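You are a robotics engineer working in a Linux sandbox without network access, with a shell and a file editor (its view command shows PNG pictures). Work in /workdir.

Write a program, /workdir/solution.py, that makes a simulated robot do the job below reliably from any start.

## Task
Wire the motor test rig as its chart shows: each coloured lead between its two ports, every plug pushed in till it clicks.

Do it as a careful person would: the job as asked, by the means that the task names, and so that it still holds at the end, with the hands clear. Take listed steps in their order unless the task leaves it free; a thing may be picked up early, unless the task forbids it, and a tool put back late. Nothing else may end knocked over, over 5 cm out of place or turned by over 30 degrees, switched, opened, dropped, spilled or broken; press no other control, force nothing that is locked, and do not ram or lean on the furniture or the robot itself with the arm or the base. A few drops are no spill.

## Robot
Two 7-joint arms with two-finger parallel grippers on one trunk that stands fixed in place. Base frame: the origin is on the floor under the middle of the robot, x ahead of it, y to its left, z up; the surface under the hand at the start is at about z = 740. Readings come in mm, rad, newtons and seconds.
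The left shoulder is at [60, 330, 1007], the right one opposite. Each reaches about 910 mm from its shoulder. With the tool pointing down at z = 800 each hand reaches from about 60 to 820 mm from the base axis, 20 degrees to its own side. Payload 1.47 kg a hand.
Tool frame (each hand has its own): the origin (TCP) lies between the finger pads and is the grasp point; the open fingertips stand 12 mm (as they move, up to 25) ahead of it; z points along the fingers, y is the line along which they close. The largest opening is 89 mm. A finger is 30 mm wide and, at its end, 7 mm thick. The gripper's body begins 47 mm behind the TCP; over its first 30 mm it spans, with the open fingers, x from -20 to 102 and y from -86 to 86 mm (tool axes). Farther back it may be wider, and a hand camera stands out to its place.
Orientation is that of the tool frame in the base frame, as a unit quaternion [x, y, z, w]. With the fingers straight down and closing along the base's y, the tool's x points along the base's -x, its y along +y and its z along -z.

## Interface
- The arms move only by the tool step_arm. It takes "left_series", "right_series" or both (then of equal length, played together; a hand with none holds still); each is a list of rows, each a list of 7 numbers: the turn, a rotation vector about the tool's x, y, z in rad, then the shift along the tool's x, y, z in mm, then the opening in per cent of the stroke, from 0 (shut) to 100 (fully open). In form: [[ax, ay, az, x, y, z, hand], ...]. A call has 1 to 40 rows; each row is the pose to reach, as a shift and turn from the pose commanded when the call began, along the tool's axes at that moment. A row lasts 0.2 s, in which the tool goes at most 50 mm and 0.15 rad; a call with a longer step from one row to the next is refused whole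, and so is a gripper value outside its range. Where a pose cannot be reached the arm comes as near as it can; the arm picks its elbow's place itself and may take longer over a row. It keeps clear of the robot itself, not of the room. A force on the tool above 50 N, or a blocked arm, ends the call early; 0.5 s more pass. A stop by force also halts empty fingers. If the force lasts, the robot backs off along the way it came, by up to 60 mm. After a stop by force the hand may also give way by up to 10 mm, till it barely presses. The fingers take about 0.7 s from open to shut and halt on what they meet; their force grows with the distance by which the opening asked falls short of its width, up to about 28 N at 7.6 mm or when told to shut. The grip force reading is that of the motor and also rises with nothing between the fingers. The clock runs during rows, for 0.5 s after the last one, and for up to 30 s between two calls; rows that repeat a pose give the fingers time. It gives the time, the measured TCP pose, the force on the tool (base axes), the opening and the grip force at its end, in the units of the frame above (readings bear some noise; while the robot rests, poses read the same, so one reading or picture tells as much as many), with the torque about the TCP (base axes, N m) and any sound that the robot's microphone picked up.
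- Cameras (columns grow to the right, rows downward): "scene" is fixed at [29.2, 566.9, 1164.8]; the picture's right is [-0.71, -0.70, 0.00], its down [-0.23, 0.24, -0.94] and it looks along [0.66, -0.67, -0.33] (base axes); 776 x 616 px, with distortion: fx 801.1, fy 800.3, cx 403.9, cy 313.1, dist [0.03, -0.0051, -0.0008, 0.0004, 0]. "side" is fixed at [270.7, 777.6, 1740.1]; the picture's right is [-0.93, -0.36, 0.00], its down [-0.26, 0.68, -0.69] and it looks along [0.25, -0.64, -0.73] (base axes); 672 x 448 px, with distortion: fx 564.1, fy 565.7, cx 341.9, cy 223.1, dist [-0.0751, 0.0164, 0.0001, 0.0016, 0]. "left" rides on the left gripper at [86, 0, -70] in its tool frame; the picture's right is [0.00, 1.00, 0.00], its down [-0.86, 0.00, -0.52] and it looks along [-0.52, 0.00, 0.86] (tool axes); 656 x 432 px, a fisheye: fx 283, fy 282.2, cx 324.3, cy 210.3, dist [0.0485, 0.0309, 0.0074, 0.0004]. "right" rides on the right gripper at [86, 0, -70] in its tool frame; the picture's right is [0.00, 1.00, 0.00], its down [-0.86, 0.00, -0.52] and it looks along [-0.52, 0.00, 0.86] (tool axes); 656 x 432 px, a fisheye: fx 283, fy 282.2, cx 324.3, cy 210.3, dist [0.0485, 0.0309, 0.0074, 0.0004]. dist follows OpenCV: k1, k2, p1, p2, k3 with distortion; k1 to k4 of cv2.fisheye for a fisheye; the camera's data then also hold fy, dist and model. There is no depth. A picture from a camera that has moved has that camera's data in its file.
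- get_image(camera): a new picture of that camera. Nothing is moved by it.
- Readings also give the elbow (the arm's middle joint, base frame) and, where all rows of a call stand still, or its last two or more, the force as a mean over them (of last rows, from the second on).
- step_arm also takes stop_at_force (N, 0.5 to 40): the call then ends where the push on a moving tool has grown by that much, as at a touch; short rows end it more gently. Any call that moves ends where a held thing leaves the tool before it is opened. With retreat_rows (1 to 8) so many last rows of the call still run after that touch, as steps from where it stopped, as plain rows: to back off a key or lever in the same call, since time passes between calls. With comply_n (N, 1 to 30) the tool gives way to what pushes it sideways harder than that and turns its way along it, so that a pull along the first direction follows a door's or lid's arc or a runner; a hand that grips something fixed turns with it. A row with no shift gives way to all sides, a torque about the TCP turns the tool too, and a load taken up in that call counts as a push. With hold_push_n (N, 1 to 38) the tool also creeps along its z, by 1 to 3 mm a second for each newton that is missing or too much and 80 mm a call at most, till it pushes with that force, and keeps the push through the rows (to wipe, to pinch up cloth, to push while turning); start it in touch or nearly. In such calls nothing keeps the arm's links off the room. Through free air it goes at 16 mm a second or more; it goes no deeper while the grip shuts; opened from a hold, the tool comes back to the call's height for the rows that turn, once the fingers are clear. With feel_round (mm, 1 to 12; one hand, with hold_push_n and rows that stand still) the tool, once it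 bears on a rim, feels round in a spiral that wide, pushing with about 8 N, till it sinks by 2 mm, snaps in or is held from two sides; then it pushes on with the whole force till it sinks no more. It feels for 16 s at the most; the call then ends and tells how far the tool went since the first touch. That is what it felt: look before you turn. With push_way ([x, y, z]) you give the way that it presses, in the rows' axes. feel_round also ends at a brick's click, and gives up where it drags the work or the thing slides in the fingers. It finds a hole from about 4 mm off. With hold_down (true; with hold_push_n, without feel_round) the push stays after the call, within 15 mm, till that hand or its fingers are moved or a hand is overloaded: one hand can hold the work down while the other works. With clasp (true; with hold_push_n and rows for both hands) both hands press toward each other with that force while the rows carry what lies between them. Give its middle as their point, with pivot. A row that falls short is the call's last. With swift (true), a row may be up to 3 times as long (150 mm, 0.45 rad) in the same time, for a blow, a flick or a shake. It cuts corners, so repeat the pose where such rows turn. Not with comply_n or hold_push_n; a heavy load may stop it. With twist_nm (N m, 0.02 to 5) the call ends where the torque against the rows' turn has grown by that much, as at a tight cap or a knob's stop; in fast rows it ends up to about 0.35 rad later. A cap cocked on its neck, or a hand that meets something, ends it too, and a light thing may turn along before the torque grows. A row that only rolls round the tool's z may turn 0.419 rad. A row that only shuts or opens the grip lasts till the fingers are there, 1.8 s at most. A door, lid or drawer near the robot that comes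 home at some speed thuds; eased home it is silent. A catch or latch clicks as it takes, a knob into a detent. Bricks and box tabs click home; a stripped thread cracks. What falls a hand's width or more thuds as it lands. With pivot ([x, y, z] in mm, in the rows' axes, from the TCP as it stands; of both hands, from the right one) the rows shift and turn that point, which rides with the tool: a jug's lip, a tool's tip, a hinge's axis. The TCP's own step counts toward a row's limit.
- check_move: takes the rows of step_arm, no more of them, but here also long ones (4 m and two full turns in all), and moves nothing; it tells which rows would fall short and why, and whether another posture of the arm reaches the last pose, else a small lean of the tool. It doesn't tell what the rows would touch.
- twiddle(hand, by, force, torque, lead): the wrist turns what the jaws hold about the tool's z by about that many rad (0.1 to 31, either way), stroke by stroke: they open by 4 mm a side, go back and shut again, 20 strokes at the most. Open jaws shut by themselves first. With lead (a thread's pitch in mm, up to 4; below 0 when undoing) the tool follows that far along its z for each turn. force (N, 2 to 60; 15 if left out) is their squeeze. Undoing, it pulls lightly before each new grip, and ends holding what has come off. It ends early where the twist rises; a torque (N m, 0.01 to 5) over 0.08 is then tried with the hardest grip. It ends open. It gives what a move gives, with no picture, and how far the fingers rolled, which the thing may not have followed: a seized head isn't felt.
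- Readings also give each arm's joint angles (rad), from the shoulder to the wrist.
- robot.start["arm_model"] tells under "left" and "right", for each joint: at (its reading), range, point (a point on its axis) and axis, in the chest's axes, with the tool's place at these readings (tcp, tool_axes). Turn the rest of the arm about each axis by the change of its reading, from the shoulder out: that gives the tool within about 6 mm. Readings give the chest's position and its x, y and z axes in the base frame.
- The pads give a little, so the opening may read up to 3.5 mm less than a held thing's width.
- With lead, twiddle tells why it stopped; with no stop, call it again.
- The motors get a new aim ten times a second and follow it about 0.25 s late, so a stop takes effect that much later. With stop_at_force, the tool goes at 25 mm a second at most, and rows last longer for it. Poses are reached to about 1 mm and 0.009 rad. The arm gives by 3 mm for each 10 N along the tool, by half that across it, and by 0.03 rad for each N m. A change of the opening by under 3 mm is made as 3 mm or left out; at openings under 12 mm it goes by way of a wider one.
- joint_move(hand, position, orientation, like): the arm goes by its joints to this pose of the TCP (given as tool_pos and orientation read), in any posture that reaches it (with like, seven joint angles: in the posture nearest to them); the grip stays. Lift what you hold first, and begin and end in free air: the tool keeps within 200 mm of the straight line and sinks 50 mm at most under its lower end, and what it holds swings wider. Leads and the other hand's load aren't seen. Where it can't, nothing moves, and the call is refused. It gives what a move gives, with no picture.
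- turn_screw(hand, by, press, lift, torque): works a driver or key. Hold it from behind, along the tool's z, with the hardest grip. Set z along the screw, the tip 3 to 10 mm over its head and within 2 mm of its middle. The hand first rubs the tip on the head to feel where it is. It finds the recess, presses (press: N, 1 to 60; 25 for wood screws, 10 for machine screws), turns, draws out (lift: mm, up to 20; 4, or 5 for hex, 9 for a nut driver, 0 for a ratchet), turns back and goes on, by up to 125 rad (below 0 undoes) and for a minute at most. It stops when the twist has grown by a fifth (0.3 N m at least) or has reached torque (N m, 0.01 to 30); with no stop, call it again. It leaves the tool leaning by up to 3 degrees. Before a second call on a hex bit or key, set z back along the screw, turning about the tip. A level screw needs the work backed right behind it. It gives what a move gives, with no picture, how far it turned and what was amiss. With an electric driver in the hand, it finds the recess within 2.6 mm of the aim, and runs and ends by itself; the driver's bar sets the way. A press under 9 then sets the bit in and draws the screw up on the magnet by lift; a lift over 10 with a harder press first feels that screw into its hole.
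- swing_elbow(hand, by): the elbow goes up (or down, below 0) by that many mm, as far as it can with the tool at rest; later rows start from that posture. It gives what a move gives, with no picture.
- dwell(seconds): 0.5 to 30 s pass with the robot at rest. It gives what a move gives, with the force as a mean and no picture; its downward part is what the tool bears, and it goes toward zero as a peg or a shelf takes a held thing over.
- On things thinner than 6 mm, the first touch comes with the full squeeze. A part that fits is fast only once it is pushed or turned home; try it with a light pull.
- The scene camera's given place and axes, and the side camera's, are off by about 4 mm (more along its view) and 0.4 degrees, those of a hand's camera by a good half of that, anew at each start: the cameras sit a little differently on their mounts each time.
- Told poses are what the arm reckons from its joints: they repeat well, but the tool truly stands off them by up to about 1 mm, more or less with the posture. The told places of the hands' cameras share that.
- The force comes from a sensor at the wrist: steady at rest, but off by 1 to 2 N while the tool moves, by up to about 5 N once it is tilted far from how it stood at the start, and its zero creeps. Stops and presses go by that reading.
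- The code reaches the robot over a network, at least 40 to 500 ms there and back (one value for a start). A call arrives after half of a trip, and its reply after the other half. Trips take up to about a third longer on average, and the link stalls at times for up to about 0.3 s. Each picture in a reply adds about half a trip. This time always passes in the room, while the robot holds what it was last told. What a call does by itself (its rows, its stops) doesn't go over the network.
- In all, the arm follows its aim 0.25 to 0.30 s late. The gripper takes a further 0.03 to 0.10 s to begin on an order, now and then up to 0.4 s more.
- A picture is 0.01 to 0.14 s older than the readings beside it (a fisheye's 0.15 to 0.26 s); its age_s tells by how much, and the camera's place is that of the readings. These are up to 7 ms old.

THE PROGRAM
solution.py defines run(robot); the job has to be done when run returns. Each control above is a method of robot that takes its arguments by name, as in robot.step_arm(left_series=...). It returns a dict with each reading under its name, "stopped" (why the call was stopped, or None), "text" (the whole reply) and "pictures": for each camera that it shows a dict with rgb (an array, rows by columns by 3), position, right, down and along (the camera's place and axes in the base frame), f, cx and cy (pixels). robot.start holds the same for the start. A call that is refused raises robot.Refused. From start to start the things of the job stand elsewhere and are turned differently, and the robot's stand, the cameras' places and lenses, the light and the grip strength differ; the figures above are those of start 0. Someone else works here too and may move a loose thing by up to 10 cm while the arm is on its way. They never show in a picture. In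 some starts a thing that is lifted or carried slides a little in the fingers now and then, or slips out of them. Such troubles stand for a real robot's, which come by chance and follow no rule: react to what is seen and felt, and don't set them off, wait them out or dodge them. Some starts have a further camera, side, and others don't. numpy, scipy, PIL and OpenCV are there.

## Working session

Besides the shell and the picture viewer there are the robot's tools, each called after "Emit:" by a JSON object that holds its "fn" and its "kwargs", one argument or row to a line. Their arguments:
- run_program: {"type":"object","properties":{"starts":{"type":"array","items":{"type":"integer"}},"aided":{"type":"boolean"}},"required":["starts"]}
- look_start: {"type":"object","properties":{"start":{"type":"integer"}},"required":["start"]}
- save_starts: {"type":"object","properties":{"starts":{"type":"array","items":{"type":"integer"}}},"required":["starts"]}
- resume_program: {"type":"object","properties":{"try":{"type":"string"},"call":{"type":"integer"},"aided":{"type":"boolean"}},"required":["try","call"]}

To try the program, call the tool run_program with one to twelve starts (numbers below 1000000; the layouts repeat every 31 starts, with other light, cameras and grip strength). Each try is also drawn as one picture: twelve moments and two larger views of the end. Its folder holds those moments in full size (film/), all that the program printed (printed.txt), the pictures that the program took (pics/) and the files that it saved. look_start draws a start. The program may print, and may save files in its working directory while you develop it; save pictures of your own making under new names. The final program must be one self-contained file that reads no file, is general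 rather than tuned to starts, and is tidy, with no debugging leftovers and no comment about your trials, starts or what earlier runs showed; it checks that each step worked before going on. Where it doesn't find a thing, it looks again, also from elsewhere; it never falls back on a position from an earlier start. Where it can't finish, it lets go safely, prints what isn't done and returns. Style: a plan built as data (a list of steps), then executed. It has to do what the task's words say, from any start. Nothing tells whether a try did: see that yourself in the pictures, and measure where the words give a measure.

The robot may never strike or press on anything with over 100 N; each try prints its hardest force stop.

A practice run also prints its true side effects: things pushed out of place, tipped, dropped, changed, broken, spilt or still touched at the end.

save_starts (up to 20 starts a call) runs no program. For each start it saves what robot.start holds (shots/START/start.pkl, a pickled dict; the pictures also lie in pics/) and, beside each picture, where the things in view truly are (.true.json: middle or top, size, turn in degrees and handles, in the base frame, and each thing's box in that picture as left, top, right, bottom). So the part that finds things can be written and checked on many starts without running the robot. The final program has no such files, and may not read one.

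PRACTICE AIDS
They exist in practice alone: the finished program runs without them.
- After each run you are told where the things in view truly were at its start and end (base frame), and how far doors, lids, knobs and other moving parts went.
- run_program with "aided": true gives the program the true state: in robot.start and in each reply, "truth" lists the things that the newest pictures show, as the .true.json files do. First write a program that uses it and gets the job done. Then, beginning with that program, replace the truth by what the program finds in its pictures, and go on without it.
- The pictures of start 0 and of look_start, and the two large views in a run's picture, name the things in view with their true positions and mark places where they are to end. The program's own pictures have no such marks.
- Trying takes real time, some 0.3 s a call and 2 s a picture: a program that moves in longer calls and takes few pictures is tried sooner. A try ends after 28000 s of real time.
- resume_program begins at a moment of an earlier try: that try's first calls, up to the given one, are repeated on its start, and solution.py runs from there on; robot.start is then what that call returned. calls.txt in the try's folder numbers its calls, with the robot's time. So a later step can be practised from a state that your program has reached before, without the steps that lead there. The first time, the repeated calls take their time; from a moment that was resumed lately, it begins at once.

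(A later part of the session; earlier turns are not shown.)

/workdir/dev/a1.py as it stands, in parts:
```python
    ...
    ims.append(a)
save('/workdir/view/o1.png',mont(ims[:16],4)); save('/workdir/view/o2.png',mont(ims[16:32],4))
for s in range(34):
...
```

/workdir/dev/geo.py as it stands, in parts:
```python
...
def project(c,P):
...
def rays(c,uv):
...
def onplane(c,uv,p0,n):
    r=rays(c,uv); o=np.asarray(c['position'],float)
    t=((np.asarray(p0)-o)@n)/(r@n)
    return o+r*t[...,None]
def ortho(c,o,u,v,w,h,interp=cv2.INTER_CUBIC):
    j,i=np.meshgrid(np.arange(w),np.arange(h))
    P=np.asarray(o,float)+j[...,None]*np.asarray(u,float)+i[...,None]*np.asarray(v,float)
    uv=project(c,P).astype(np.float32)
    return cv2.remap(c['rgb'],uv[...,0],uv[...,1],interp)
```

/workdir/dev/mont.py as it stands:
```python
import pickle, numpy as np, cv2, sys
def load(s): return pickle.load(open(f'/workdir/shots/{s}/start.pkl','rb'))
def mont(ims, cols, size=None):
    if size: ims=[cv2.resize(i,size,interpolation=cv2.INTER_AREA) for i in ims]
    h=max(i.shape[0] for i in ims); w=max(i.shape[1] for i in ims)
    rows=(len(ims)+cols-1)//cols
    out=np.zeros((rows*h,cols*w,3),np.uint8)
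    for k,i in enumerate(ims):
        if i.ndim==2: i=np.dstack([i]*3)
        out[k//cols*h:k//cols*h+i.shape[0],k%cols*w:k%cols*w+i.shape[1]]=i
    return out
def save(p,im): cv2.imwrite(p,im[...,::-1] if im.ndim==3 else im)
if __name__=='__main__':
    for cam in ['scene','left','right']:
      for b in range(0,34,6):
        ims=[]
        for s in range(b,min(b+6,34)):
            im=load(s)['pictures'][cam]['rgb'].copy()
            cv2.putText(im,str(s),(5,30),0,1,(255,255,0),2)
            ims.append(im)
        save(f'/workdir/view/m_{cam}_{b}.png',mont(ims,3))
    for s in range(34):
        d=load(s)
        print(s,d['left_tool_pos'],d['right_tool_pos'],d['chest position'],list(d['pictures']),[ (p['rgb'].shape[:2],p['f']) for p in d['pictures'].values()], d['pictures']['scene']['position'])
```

View /workdir/view/o1.png

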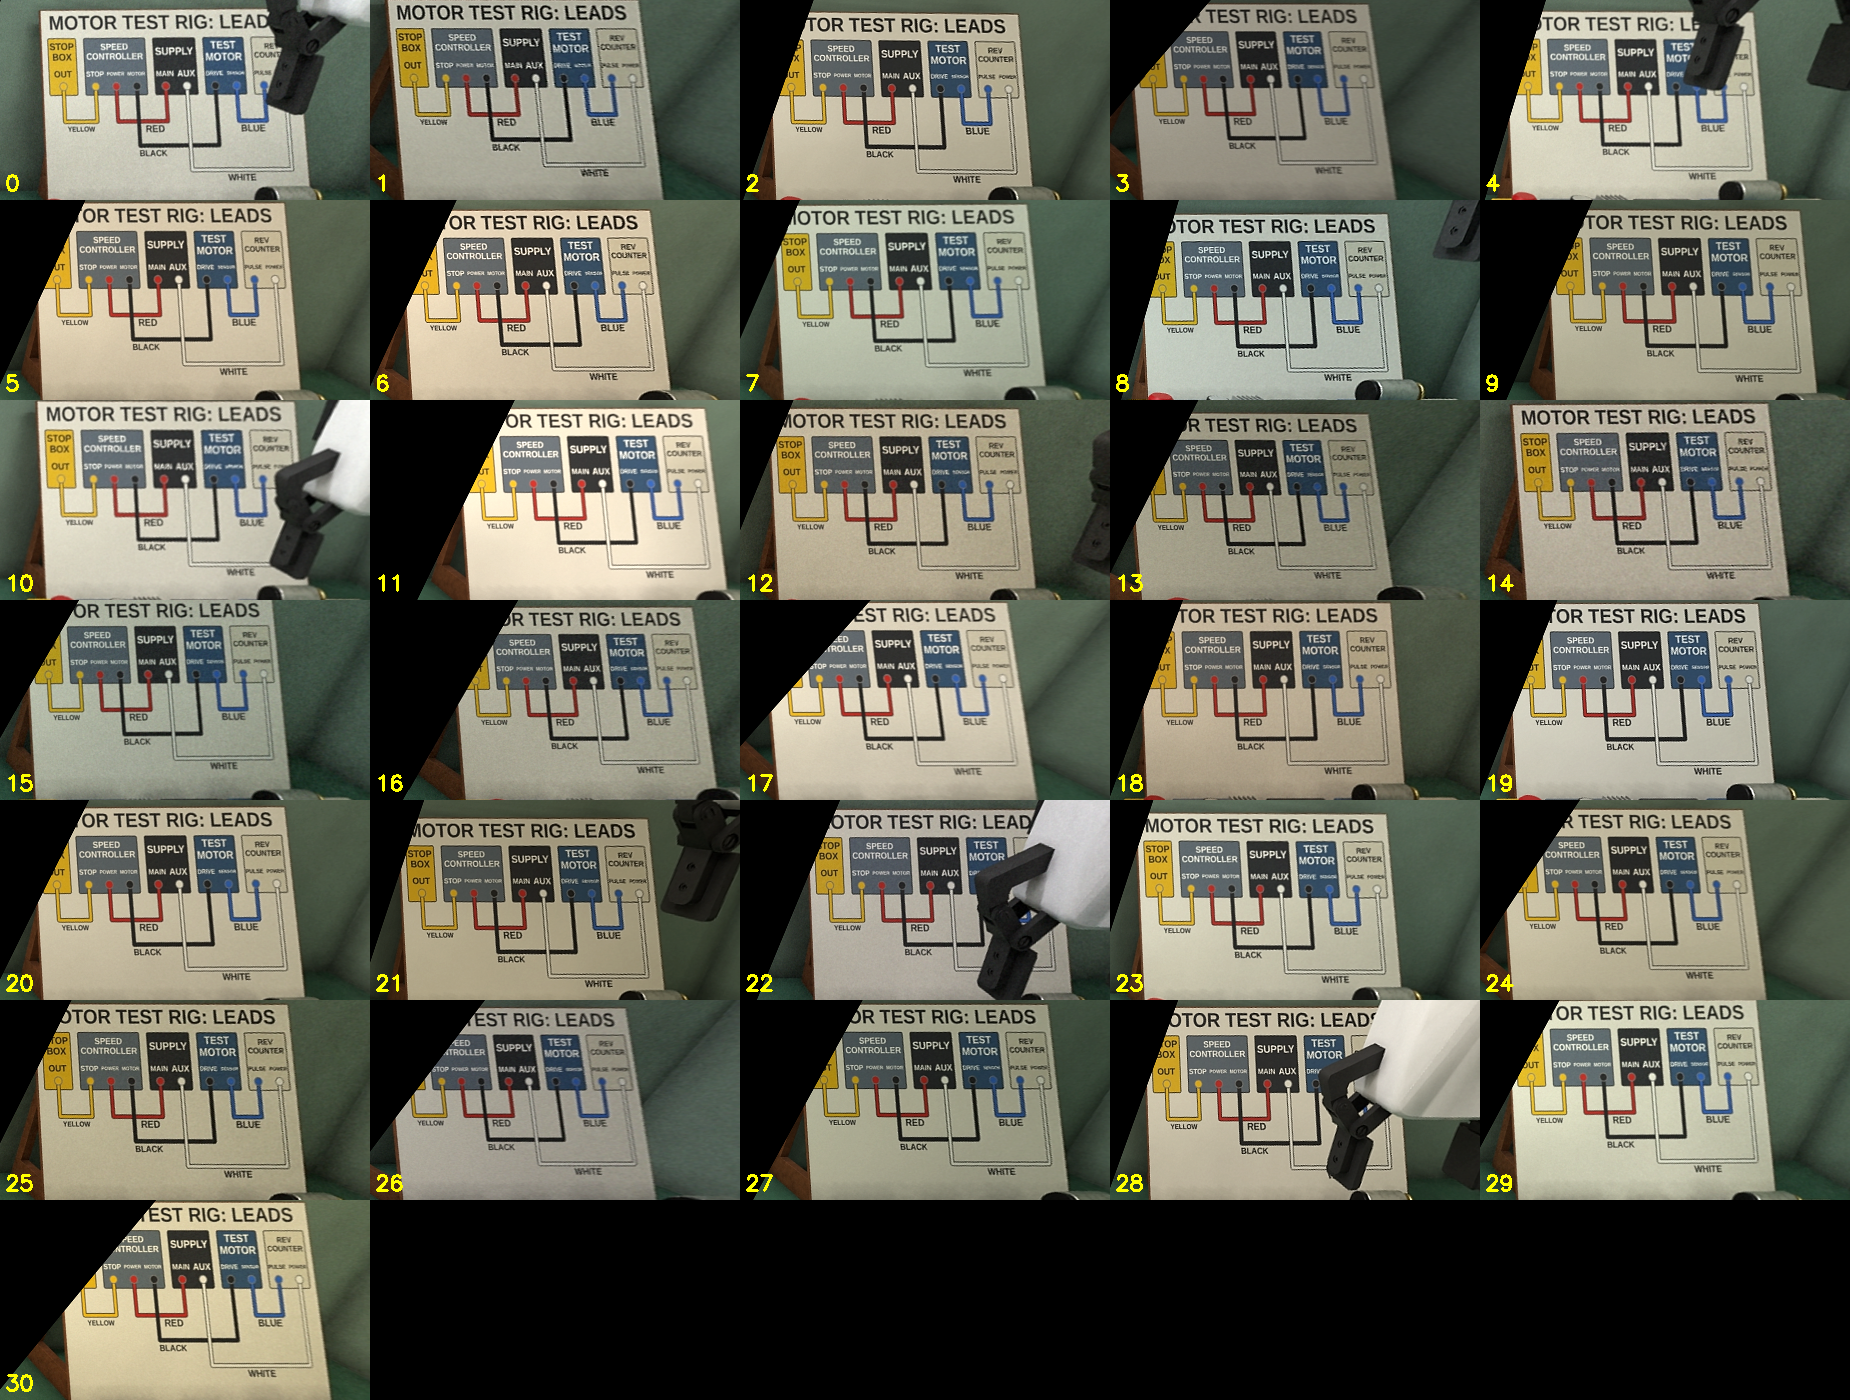

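```bash
cd /workdir; cat > dev/arm.py <<'E'
import numpy as np, time
from scipy.spatial.transform import Rotation as Rot
def tool_rot(yaw=0.0,tilt=0.0,roll=0.0):
    down=Rot.from_quat([0,1,0,0])
    return Rot.from_euler('z',yaw,degrees=True)*Rot.from_euler('x',roll,degrees=True)*Rot.from_euler('y',-tilt,degrees=True)*down
class Arm:
    def __init__(s,robot,side,st):
        s.robot=robot; s.side=side; s.st=st; s.grip=100
    @property
    def pos(s): return np.array(s.st['r'][s.side+'_tool_pos'],float)
    @property
    def rot(s): return Rot.from_quat(s.st['r'][s.side+'_orientation'])
    def rows(s,ways,step=40,turn=0.12):
        p0,r0=s.pos,s.rot; p,r=p0,r0; rows=[]
        for w in ways:
            q,rq=np.array(w[0],float),(w[1] if w[1] is not None else r)
            if len(w)>2: s.grip=w[2]
            dv=(r.inv()*rq).as_rotvec()
            n=int(max(1,np.ceil(np.linalg.norm(q-p)/step),np.ceil(np.linalg.norm(dv)/turn)))
            for k in range(1,n+1):
                rk=r*Rot.from_rotvec(dv*k/n); pk=p+(q-p)*k/n
                rows.append([*map(float,(r0.inv()*rk).as_rotvec()),*map(float,r0.inv().apply(pk-p0)),float(s.grip)])
            p,r=q,rq
        return rows
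    def go(s,*ways,step=40,turn=0.12,hold=0,**kw):
        rows=s.rows(ways,step,turn); rows+= [rows[-1]]*hold
        t=time.time()
        r=s.robot.step_arm(**{s.side+'_series':rows},**kw); s.st['r']=r
        print(f"t={r['t']} real={time.time()-t:.1f} n={len(rows)}",s.side,'want',np.round(ways[-1][0],1),'got',s.pos,'F',r[s.side+'_contact_force'],'T',r[s.side+'_ft_torque'],'w',r[s.side+'_grip_width'],r[s.side+'_grasp_force'],r['stopped'],list(r.get('pictures',{})),{k:v for k,v in r.items() if k not in s.robot.start})
        return r
E
cat > solution.py <<'E'
import sys,os,time; sys.path.insert(0,'/workdir/dev')
from arm import *
def run(robot):
    print(os.getcwd(), [m for m in dir(robot) if not m.startswith('_')])
    st={'r':robot.start}
    L=Arm(robot,'left',st); R=Arm(robot,'right',st)
    R.go(([420,-330,1000],tool_rot()))
    print(st['r']['text'])
    for y in (130,30,-70):
        r=L.go(([600,y,900],tool_rot(0,30)))
        t=time.time(); p=robot.get_image(camera='left'); print(time.time()-t, p.keys(), p['text'])
    L.go(([660,-70,830],tool_rot(0,25)))
    robot.get_image(camera='left')
    for y in (30,130):
        r=L.go(([660,y,830],tool_rot(0,25)))
        robot.get_image(camera='left')
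    L.go(([600,124,800],tool_rot(0,0),40))
    robot.get_image(camera='left');robot.get_image(camera='scene')
    L.go(([600,173,800],tool_rot(90,0),40))
    robot.get_image(camera='left');robot.get_image(camera='scene')
    L.go(([500,330,950],tool_rot(0,0),40))
    R.go(([660,-190,830],tool_rot(0,25)))
    robot.get_image(camera='right')
    print(robot.check_move(right_series=R.rows([([680,150,800],tool_rot(0,10))]))['text'])
E
```

```text
(no output)
```

Emit:
{"fn": "run_program", "kwargs": {
  "starts": [0],
  "aided": true
}}

```text
start 0: the program ran to its end; ended at 34 s after 23 calls; force stops 0; side effects: none; picture: runs/003_start0/film.png
truly, at the start (base frame, mm): yellow lead middle [496.0, 105.0, 743.0]; yellow plug middle [606.0, 124.0, 746.0], turned -95.0 degrees; yellow plug middle [601.0, 68.0, 746.0], turned -95.0 degrees; red lead middle [489.0, 210.0, 743.0]; red plug middle [597.0, 229.0, 746.0], turned -95.0 degrees; red plug middle [592.0, 173.0, 746.0], turned -95.0 degrees; black lead middle [440.0, -67.0, 744.0]; black plug middle [547.0, -41.0, 746.0], turned -90.0 degrees; black plug middle [545.0, -97.0, 746.0], turned -91.0 degrees; blue lead middle [444.0, -202.0, 743.0]; blue plug middle [539.0, -143.0, 746.0], turned -73.0 degrees; blue plug middle [555.0, -196.0, 746.0], turned -73.0 degrees; white lead middle [537.0, -42.0, 743.0]; white plug middle [641.0, -7.0, 746.0], turned -86.0 degrees; white plug middle [645.0, -63.0, 746.0], turned -86.0 degrees; saddle middle [512.0, 415.0, 769.0], turned -90.0 degrees
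truly, at the end (base frame, mm): yellow lead middle [496.0, 105.0, 743.0]; yellow plug middle [606.0, 124.0, 746.0], turned -95.0 degrees; yellow plug middle [601.0, 68.0, 746.0], turned -95.0 degrees; red lead middle [489.0, 210.0, 743.0]; red plug middle [597.0, 229.0, 746.0], turned -95.0 degrees; red plug middle [592.0, 173.0, 746.0], turned -95.0 degrees; black lead middle [440.0, -67.0, 744.0]; black plug middle [547.0, -41.0, 746.0], turned -90.0 degrees; black plug middle [545.0, -97.0, 746.0], turned -91.0 degrees; blue lead middle [444.0, -202.0, 743.0]; blue plug middle [539.0, -143.0, 746.0], turned -73.0 degrees; blue plug middle [555.0, -196.0, 746.0], turned -73.0 degrees; white lead middle [537.0, -42.0, 743.0]; white plug middle [641.0, -7.0, 746.0], turned -86.0 degrees; white plug middle [645.0, -63.0, 746.0], turned -86.0 degrees; saddle middle [512.0, 415.0, 769.0], turned -90.0 degrees
nts allow a turn about the tool's z of": [0.698, -6.283], 'stops so far': 1}
1.0196192264556885 dict_keys(['stopped', 'text', 'taken', 'truth', 'pictures']) taken
t=6.6 real=1.0 n=3 left want [600  30 900] got [599.5  29.8 899.5] F [0.4, -0.2, -0.1] T [0.04, 0.04, 0.04] w 88.8 0.0 None [] {"left joints allow a turn about the tool's z of": [0.873, -6.283], 'stops so far': 1}
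1.1861519813537598 dict_keys(['stopped', 'text', 'taken', 'truth', 'pictures']) taken
t=9.1 real=1.5 n=3 left want [600 -70 900] got [601.2 -70.4 900.8] F [0.2, -0.6, 0.2] T [0.09, 0.04, 0.06] w 88.8 0.0 None [] {"left joints allow a turn about the tool's z of": [1.047, -1.222], 'stops so far': 1}
0.9117255210876465 dict_keys(['stopped', 'text', 'taken', 'truth', 'pictures']) taken
t=11.7 real=1.3 n=3 left want [660 -70 830] got [658.9 -69.3 829.1] F [0.2, -0.4, -0.1] T [0.06, 0.04, 0.05] w 88.8 0.0 None [] {"left joints allow a turn about the tool's z of": [1.047, -5.934], 'stops so far': 1}
t=14.8 real=1.8 n=3 left want [660  30 830] got [660.2  28.5 829.8] F [0.1, -0.3, 0.2] T [0.06, 0.02, 0.05] w 88.8 0.1 None [] {"left joints allow a turn about the tool's z of": [1.047, -6.283], 'stops so far': 1}
t=17.0 real=1.3 n=3 left want [660 130 830] got [660.2 130.4 831. ] F [0.4, -0.2, 0.1] T [0.04, 0.04, 0.03] w 88.8 0.0 None [] {"left joints allow a turn about the tool's z of": [0.873, -6.283], 'stops so far': 1}
t=20.2 real=1.8 n=4 left want [600 124 800] got [600.7 124.1 799.1] F [-0.1, 0.2, 0.0] T [-0.01, -0.02, -0.01] w 35.6 0.1 None [] {"left joints allow a turn about the tool's z of": [0.873, -6.283], 'stops so far': 1}
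t=25.1 real=2.4 n=14 left want [600 173 800] got [600.  173.4 800.6] F [-0.1, -0.1, 0.0] T [0.02, -0.01, 0.01] w 35.6 0.0 None [] {"left joints allow a turn about the tool's z of": [2.269, -5.061], 'stops so far': 1}
t=30.3 real=2.4 n=14 left want [500 330 950] got [499.7 329.8 950.3] F [0.0, 0.7, 0.0] T [-0.08, 0.0, 0.0] w 35.6 0.1 None [] {"left joints allow a turn about the tool's z of": [0.0, -6.109], 'stops so far': 1}
t=32.9 real=1.5 n=8 right want [ 660 -190  830] got [ 660.5 -190.3  830.8] F [-0.5, -0.4, 0.0] T [0.03, -0.08, 0.03] w 88.8 0.1 None [] {"right joints allow a turn about the tool's z of": [6.283, -0.873], 'stops so far': 1}
right hand would fall short: row 9 (row 9: the arm is stretched; short by 33.0 mm and 0.017 rad; no clear posture reaches the last pose from here; it does with the tool turned by [0.367, -0.367, 0.07] rad about the base axes)
```

```bash
cd /workdir; ls runs/003_start0 runs/003_start0/pics; head -c 2500 runs/003_start0/printed.txt; cat runs/003_start0/calls.txt | head -30
```

```text
runs/003_start0:
calls.txt
film
film.png
pics
printed.txt
solution.py

runs/003_start0/pics:
000_left.json
000_left.png
000_right.json
000_right.png
000_scene.json
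000_scene.png
000_side.json
000_side.png
003_left.json
003_left.png
006_left.json
006_left.png
008_left.json
008_left.png
011_left.json
011_left.png
013_left.json
013_left.png
016_left.json
016_left.png
018_left.json
018_left.png
019_scene.json
019_scene.png
021_left.json
021_left.png
022_scene.json
022_scene.png
026_right.json
026_right.png
/workdir/runs/003_start0 ['Refused', 'start']
t=2.0 real=1.2 n=5 right want [ 420 -330 1000] got [ 434.1 -180.1 1013.3] F [-0.1, 0.0, 0.0] T [-0.01, -0.02, -0.01] w 88.8 0.1 stopped in row 3 (right hand): the arm was blocked (forearm on something outside); the commanded pose is now the measured one [] {"right joints allow a turn about the tool's z of": [5.934, -1.222], 'the right forearm leant on something, up to 48 N': '', 'stops so far': 1, 'stopped in row 3 (right hand)': 'the arm was blocked (forearm on something outside); the commanded pose is now the measured one'}
t: 2.0
left_tool_pos: [437.5, 152.5, 1059.4]
left_orientation: [-0.001, 1.0, 0.0, 0.001]
left_contact_force: [0.0, 0.2, -0.3]
left_ft_torque: [-0.03, 0.0, 0.0]
left_grip_width: 88.8
left_grasp_force: 0.0
left_joint angles: [1.079, -0.257, -0.562, 1.998, -0.138, 1.361, -2.58]
left_elbow: [69.9, 371.0, 1302.1]
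right_tool_pos: [434.1, -180.1, 1013.3]
right_orientation: [0.0, 1.0, -0.001, 0.0]
right_contact_force: [-0.1, 0.0, 0.0]
right_ft_torque: [-0.01, -0.02, -0.01]
right_grip_width: 88.8
right_grasp_force: 0.1
right_joint angles: [0.888, -0.279, -0.454, 2.164, -0.129, 1.232, -2.648]
right_elbow: [55.0, -372.1, 1302.1]
right joints allow a turn about the tool's z of: [5.934, -1.222]
the right forearm leant on something, up to 48 N
chest position: [-0.1, -0.1, 1007.1]
chest axes: [[1.0, 0.0, 0.0], [0.0, 1.0, 0.0], [0.0, 0.0, 1.0]]
stops so far: 1
stopped in row 3 (right hand): the arm was blocked (forearm on something outside); the commanded pose is now the measured one
t=4.3 real=1.4 n=6 left want [600 130 900] got [600.1 130.  900.5] F [0.3, -0.3, 0.0] T [0.05, 0.04, 0.03] w 88.8 0.0 None [] {"left joints allow a turn about the tool's z of": [0.698, -6.283], 'stops so far': 1}
1.0196192264556885 dict_keys(['stopped', 'text', 'taken', 'truth', 'pictures']) taken
t=6.6 real=1.0 n=3 left want [600  30 900] got [599.5  29.8 899.5] F [0.4, -0.2, -0.1] T [0.04, 0.04, 0.04] w 88.8 0.0 None [] {"left joints allow a turn about the tool's z of": [0.873, -6.283], 'stops so far': 1}
1.1861519813537598 dict_keys(['stopped', 'text', 'taken', 'truth', 'pictures']) taken
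t=9.1 real=1.5 n=3 left want [600 -70 900] got [601.2 -70.4 900.8] F [0.2, -0.6, 0.2] T [0.09, 0.04, 0.06] w 88.8 0.0 None [] {"left joints allow a turn about the tool's z of": [1.047, -1.222], 'stops so far': 1}
0.9117255210876465 dict_keys(['stopped', 'text', 'taken', 'truth', 'pictures']) taken
t=11.7 real=1.3 n=3 left want [660 -70 831 2.0 s step_arm
2 4.3 s step_arm
3 4.8 s get_image
4 6.6 s step_arm
5 7.0 s get_image
6 9.1 s step_arm
7 9.6 s get_image
8 11.7 s step_arm
9 12.0 s get_image
10 14.8 s step_arm
11 15.1 s get_image
12 17.0 s step_arm
13 17.4 s get_image
14 20.2 s step_arm
15 20.6 s get_image
16 21.2 s get_image
17 25.1 s step_arm
18 25.7 s get_image
19 26.3 s get_image
20 30.3 s step_arm
21 32.9 s step_arm
22 33.3 s get_image
23 33.9 s check_move
```

View /workdir/runs/003_start0/film.png

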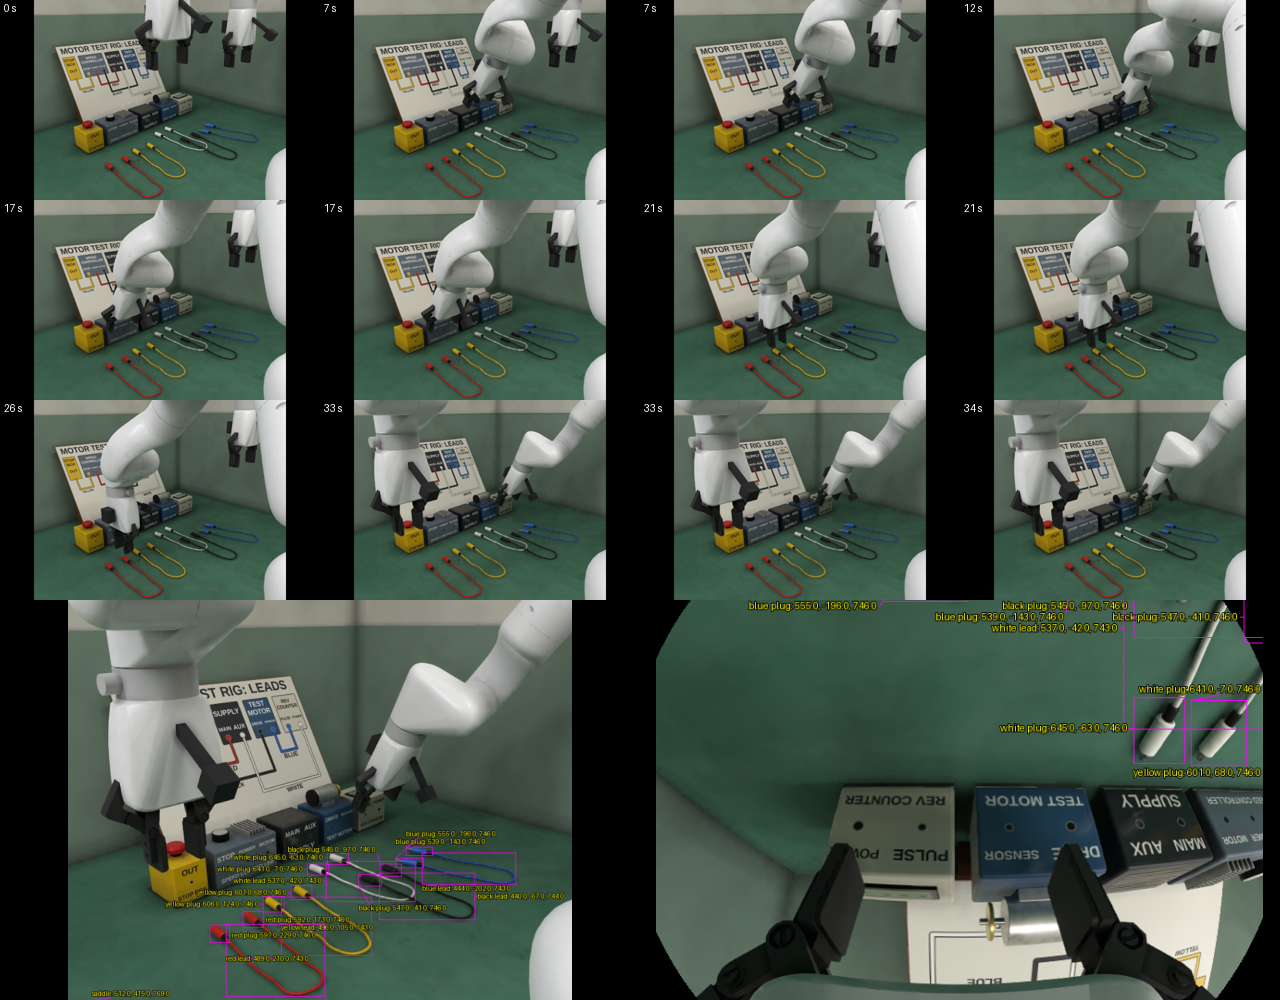

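```bash
cd /workdir; cat >> dev/mont.py <<'E'
import json,glob,os
def pic(path):
    path=path.replace('.png','').replace('.json','')
    c=json.load(open(path+'.json')); c['rgb']=cv2.imread(path+'.png')[...,::-1].copy(); return c
E
cat > dev/show.py <<'E'
import sys; sys.path.insert(0,'/workdir/dev')
from mont import *
run=glob.glob(f'/workdir/runs/{sys.argv[1]}*')[0]
cols=int(sys.argv[2]); ims=[]
for n in sys.argv[3:]:
    for f in sorted(glob.glob(f'{run}/pics/{n}*.png')):
        im=pic(f)['rgb']
        if 'left' in f or 'right' in f: im=im[::-1,::-1].copy()
        cv2.putText(im,os.path.basename(f)[:-4],(5,20),0,0.6,(255,255,0),1); ims.append(im)
save('/workdir/view/s.png',mont(ims,cols))
E
python3 dev/show.py 003 3 003 006 008 011 013 016 018 021 026
```

```text
(no output)
```

View /workdir/view/s.png

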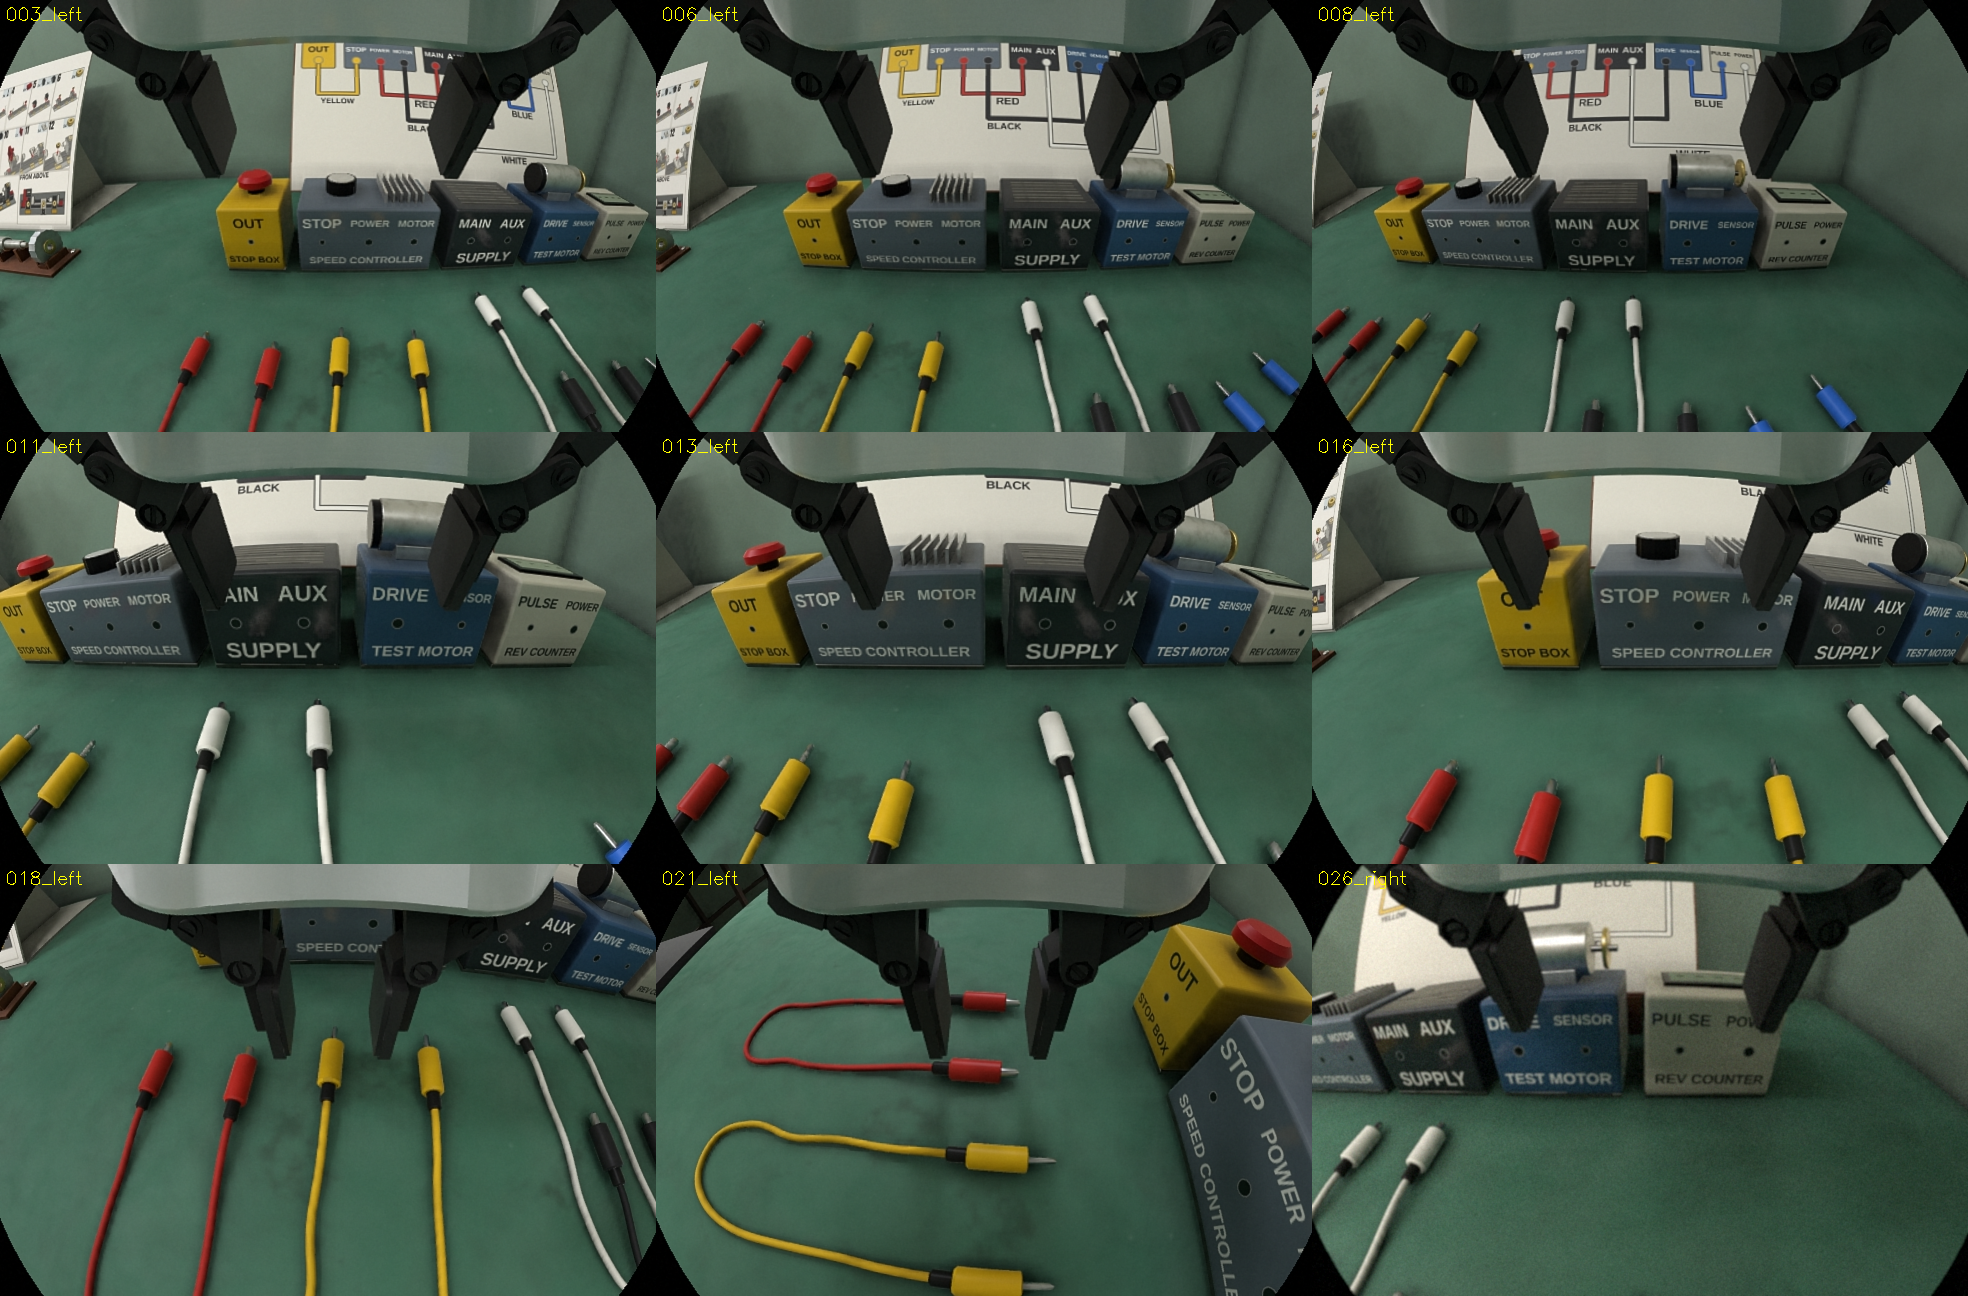

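```bash
cd /workdir; cat > dev/a3.py <<'E'
import sys; sys.path.insert(0,'/workdir/dev')
from geo import *; from mont import *
run='/workdir/runs/003_start0/pics/'
P={n:pic(run+n) for n in ['003_left','006_left','008_left','011_left','013_left','016_left','026_right','021_left','018_left']}
def tri(obs):
    A=np.zeros((3,3));b=np.zeros(3)
    for c,uv in obs:
        r=rays(c,uv);M=np.eye(3)-np.outer(r,r);A+=M;b+=M@c['position']
    p=np.linalg.solve(A,b); return p,[np.round(project(c,p)-uv,1) for c,uv in obs]
def f(n,x,y):
    k=['003_left','006_left','008_left','011_left','013_left','016_left','018_left','021_left','026_right'].index(n)
    return P[n],np.array([655-(x-k%3*656),431-(y-k//3*432)],float)
print(tri([f('003_left',251,242),f('006_left',814,241),f('013_left',752,629),f('016_left',1527,627)]))
print(tri([f('003_left',369,242),f('011_left',110,627),f('013_left',883,625),f('016_left',1699,626)]))
print(tri([f('011_left',573,630),f('026_right',1748,1052),f('008_left',1824,242)]))
ims=[]
for n in ['006_left','008_left','011_left','013_left','016_left','026_right']:
    ims.append(ortho(P[n],[703,240,870],[0,-.3,0],[0,0,-.3],1700,450)[150:])
save('/workdir/view/s.png',mont(ims,1))
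E
python3 dev/a3.py
```

```text
(array([704.89421936, 204.06030482, 776.03551245]), [array([0.1, 0.1]), array([-0.3,  0.3]), array([ 0.2, -0.8]), array([-0.2,  0.3])])
(array([705.6615361 ,  94.20095292, 775.67607986]), [array([ 0.1, -0.2]), array([-0.2, -0.1]), array([ 0.2, -0.3]), array([-0.2,  0.7])])
(array([ 708.92369302, -259.7893764 ,  774.20888113]), [array([-0.5,  1.2]), array([ 0. , -2.5]), array([0.3, 0.7])])
```

View /workdir/view/s.png

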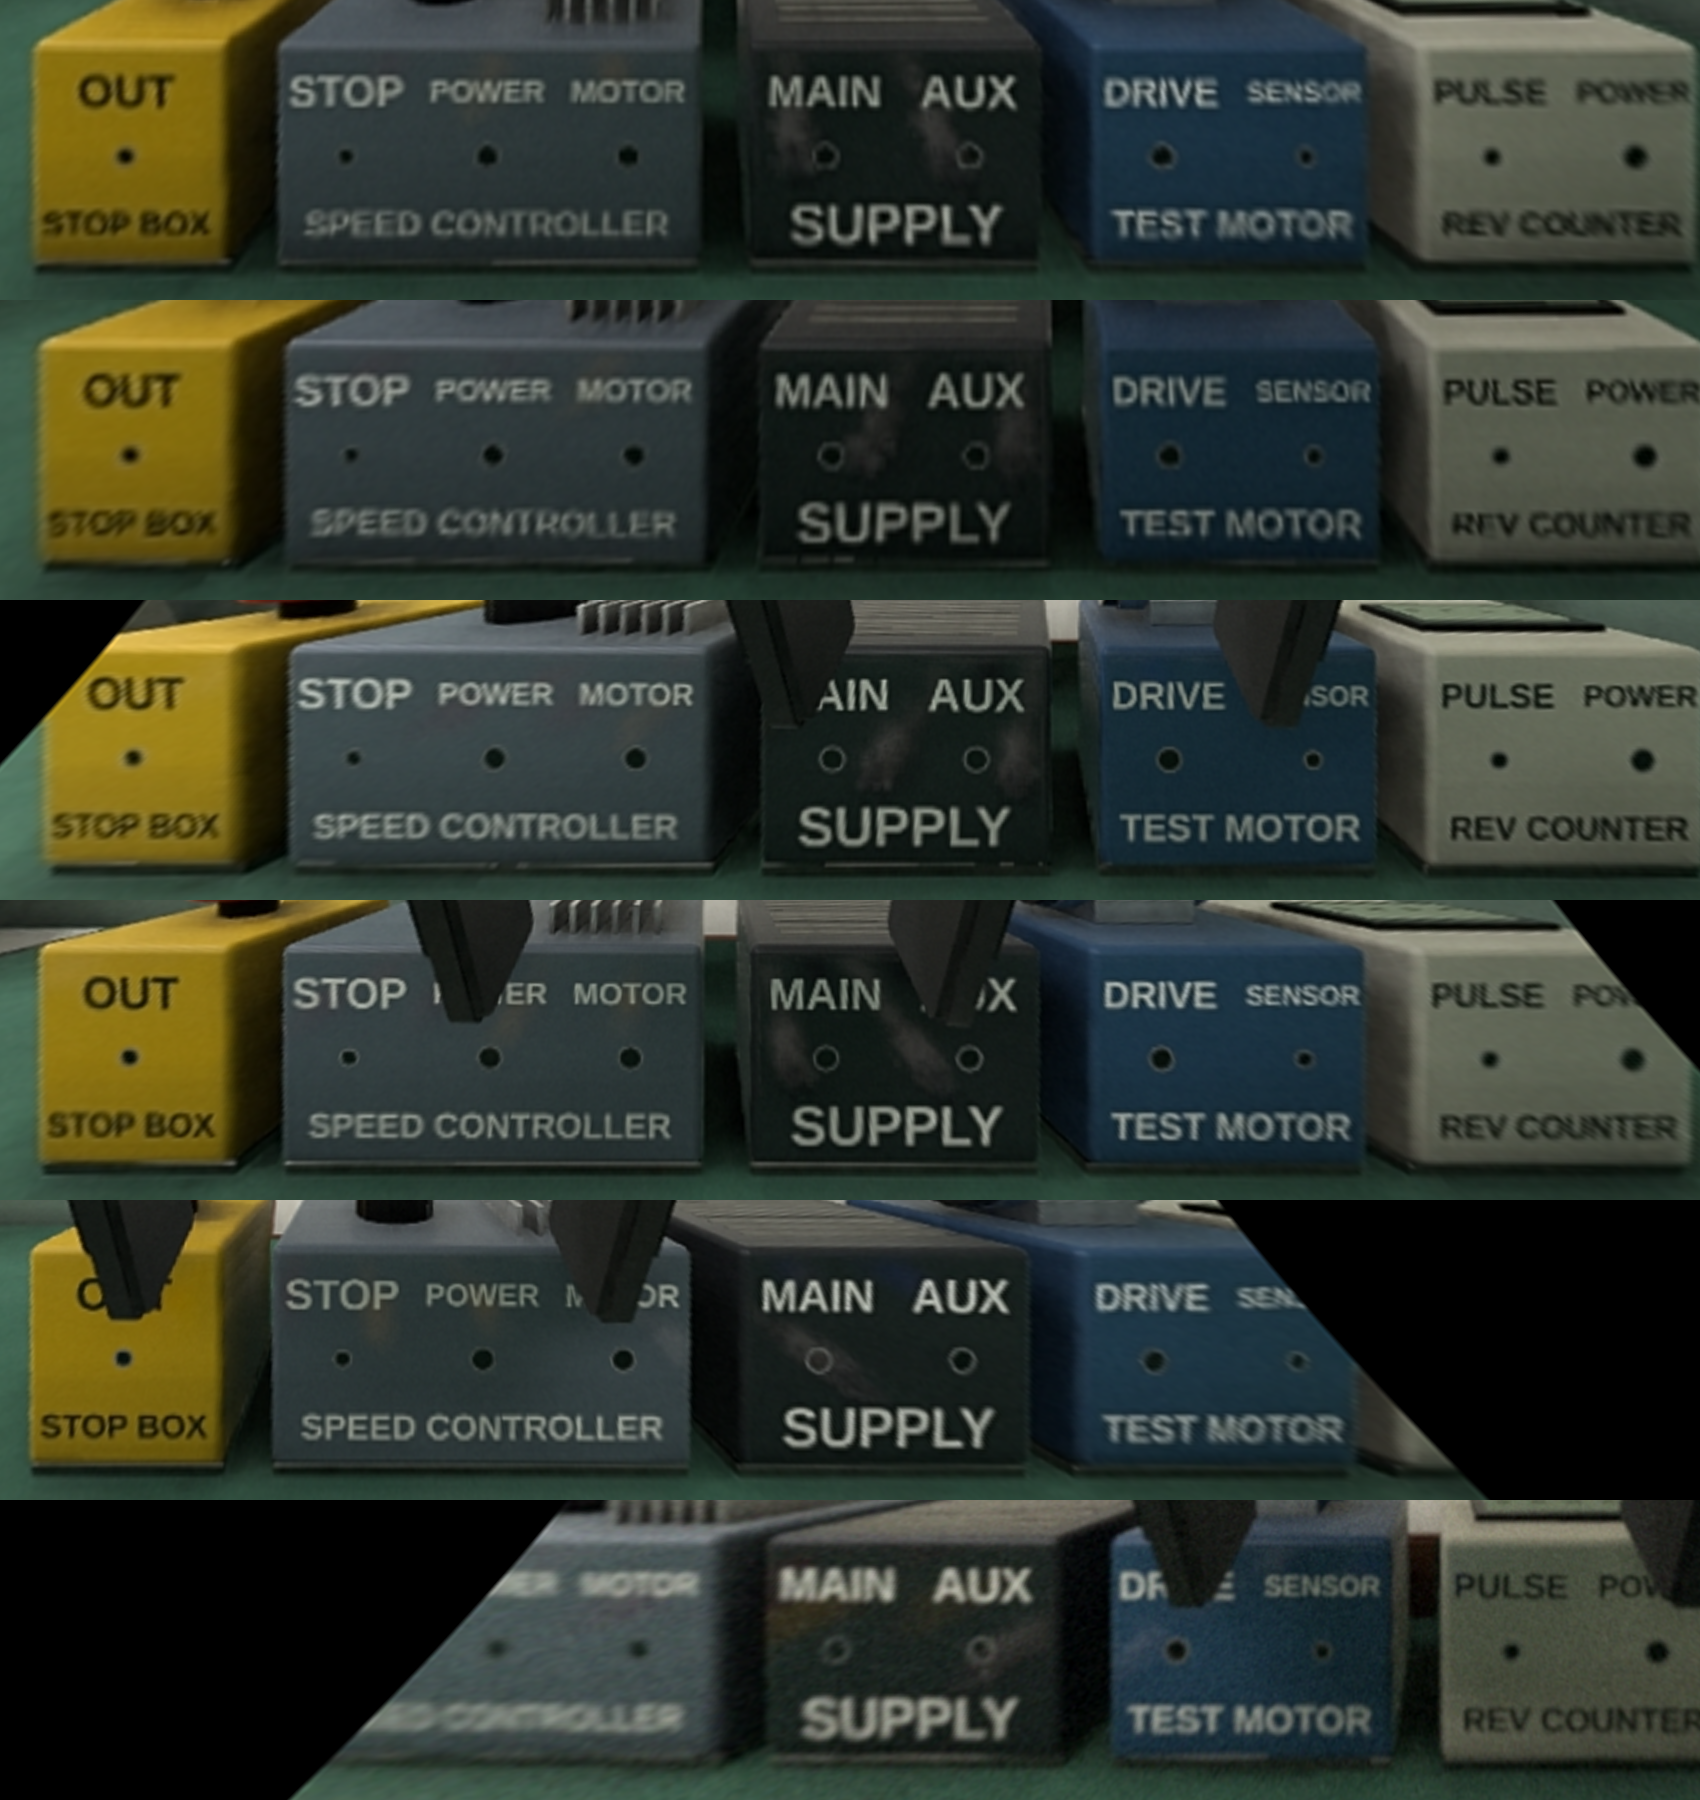

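```bash
cd /workdir; cat > dev/a4.py <<'E'
import sys; sys.path.insert(0,'/workdir/dev')
from geo import *; from mont import *
d=load(0); c=d['pictures']['scene']
for uv in [(441,281),(776,372),(600,322),(0,396),(120,365)]: print(onplane(c,uv,[0,0,740],np.array([0,0,1.])))
ims=[]
for s in range(31):
    d=load(s)
    a=ortho(d['pictures']['left'],[706,270,820],[0,-.7,0],[0,0,-.7],950,125)
    b=ortho(d['pictures']['right'],[706,270,820],[0,-.7,0],[0,0,-.7],950,125)
    a[:,400:]=b[:,400:]
    a=np.clip(a*1.5,0,255).astype(np.uint8)
    cv2.putText(a,str(s),(5,120),0,0.7,(255,255,0),2)
    ims.append(a)
save('/workdir/view/o1.png',mont(ims[:24],2))
ims=[]
for s in [0,1,3,5,9,11,16,23,27,30,14,20]:
    d=load(s)
    a=ortho(d['pictures']['right'],[1100,100,740],[0,-2.5,0],[-2.5,0,0],330,400)
    a=np.clip(a*1.5,0,255).astype(np.uint8)
    for y in (-400,-500,-600): a[::6,int((100-y)/2.5)]=255
    cv2.putText(a,str(s),(5,390),0,0.7,(255,255,0),2)
    ims.append(a)
save('/workdir/view/o2.png',mont(ims,6))
E
python3 dev/a4.py
```

```text
[ 952.62033468 -473.20346443  740.        ]
[ 362.11847362 -474.73430175  740.        ]
[ 630.58975326 -483.07303099  740.        ]
[1016.46732089  268.87497233  740.        ]
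[1002.87726273  119.54986337  740.        ]
```

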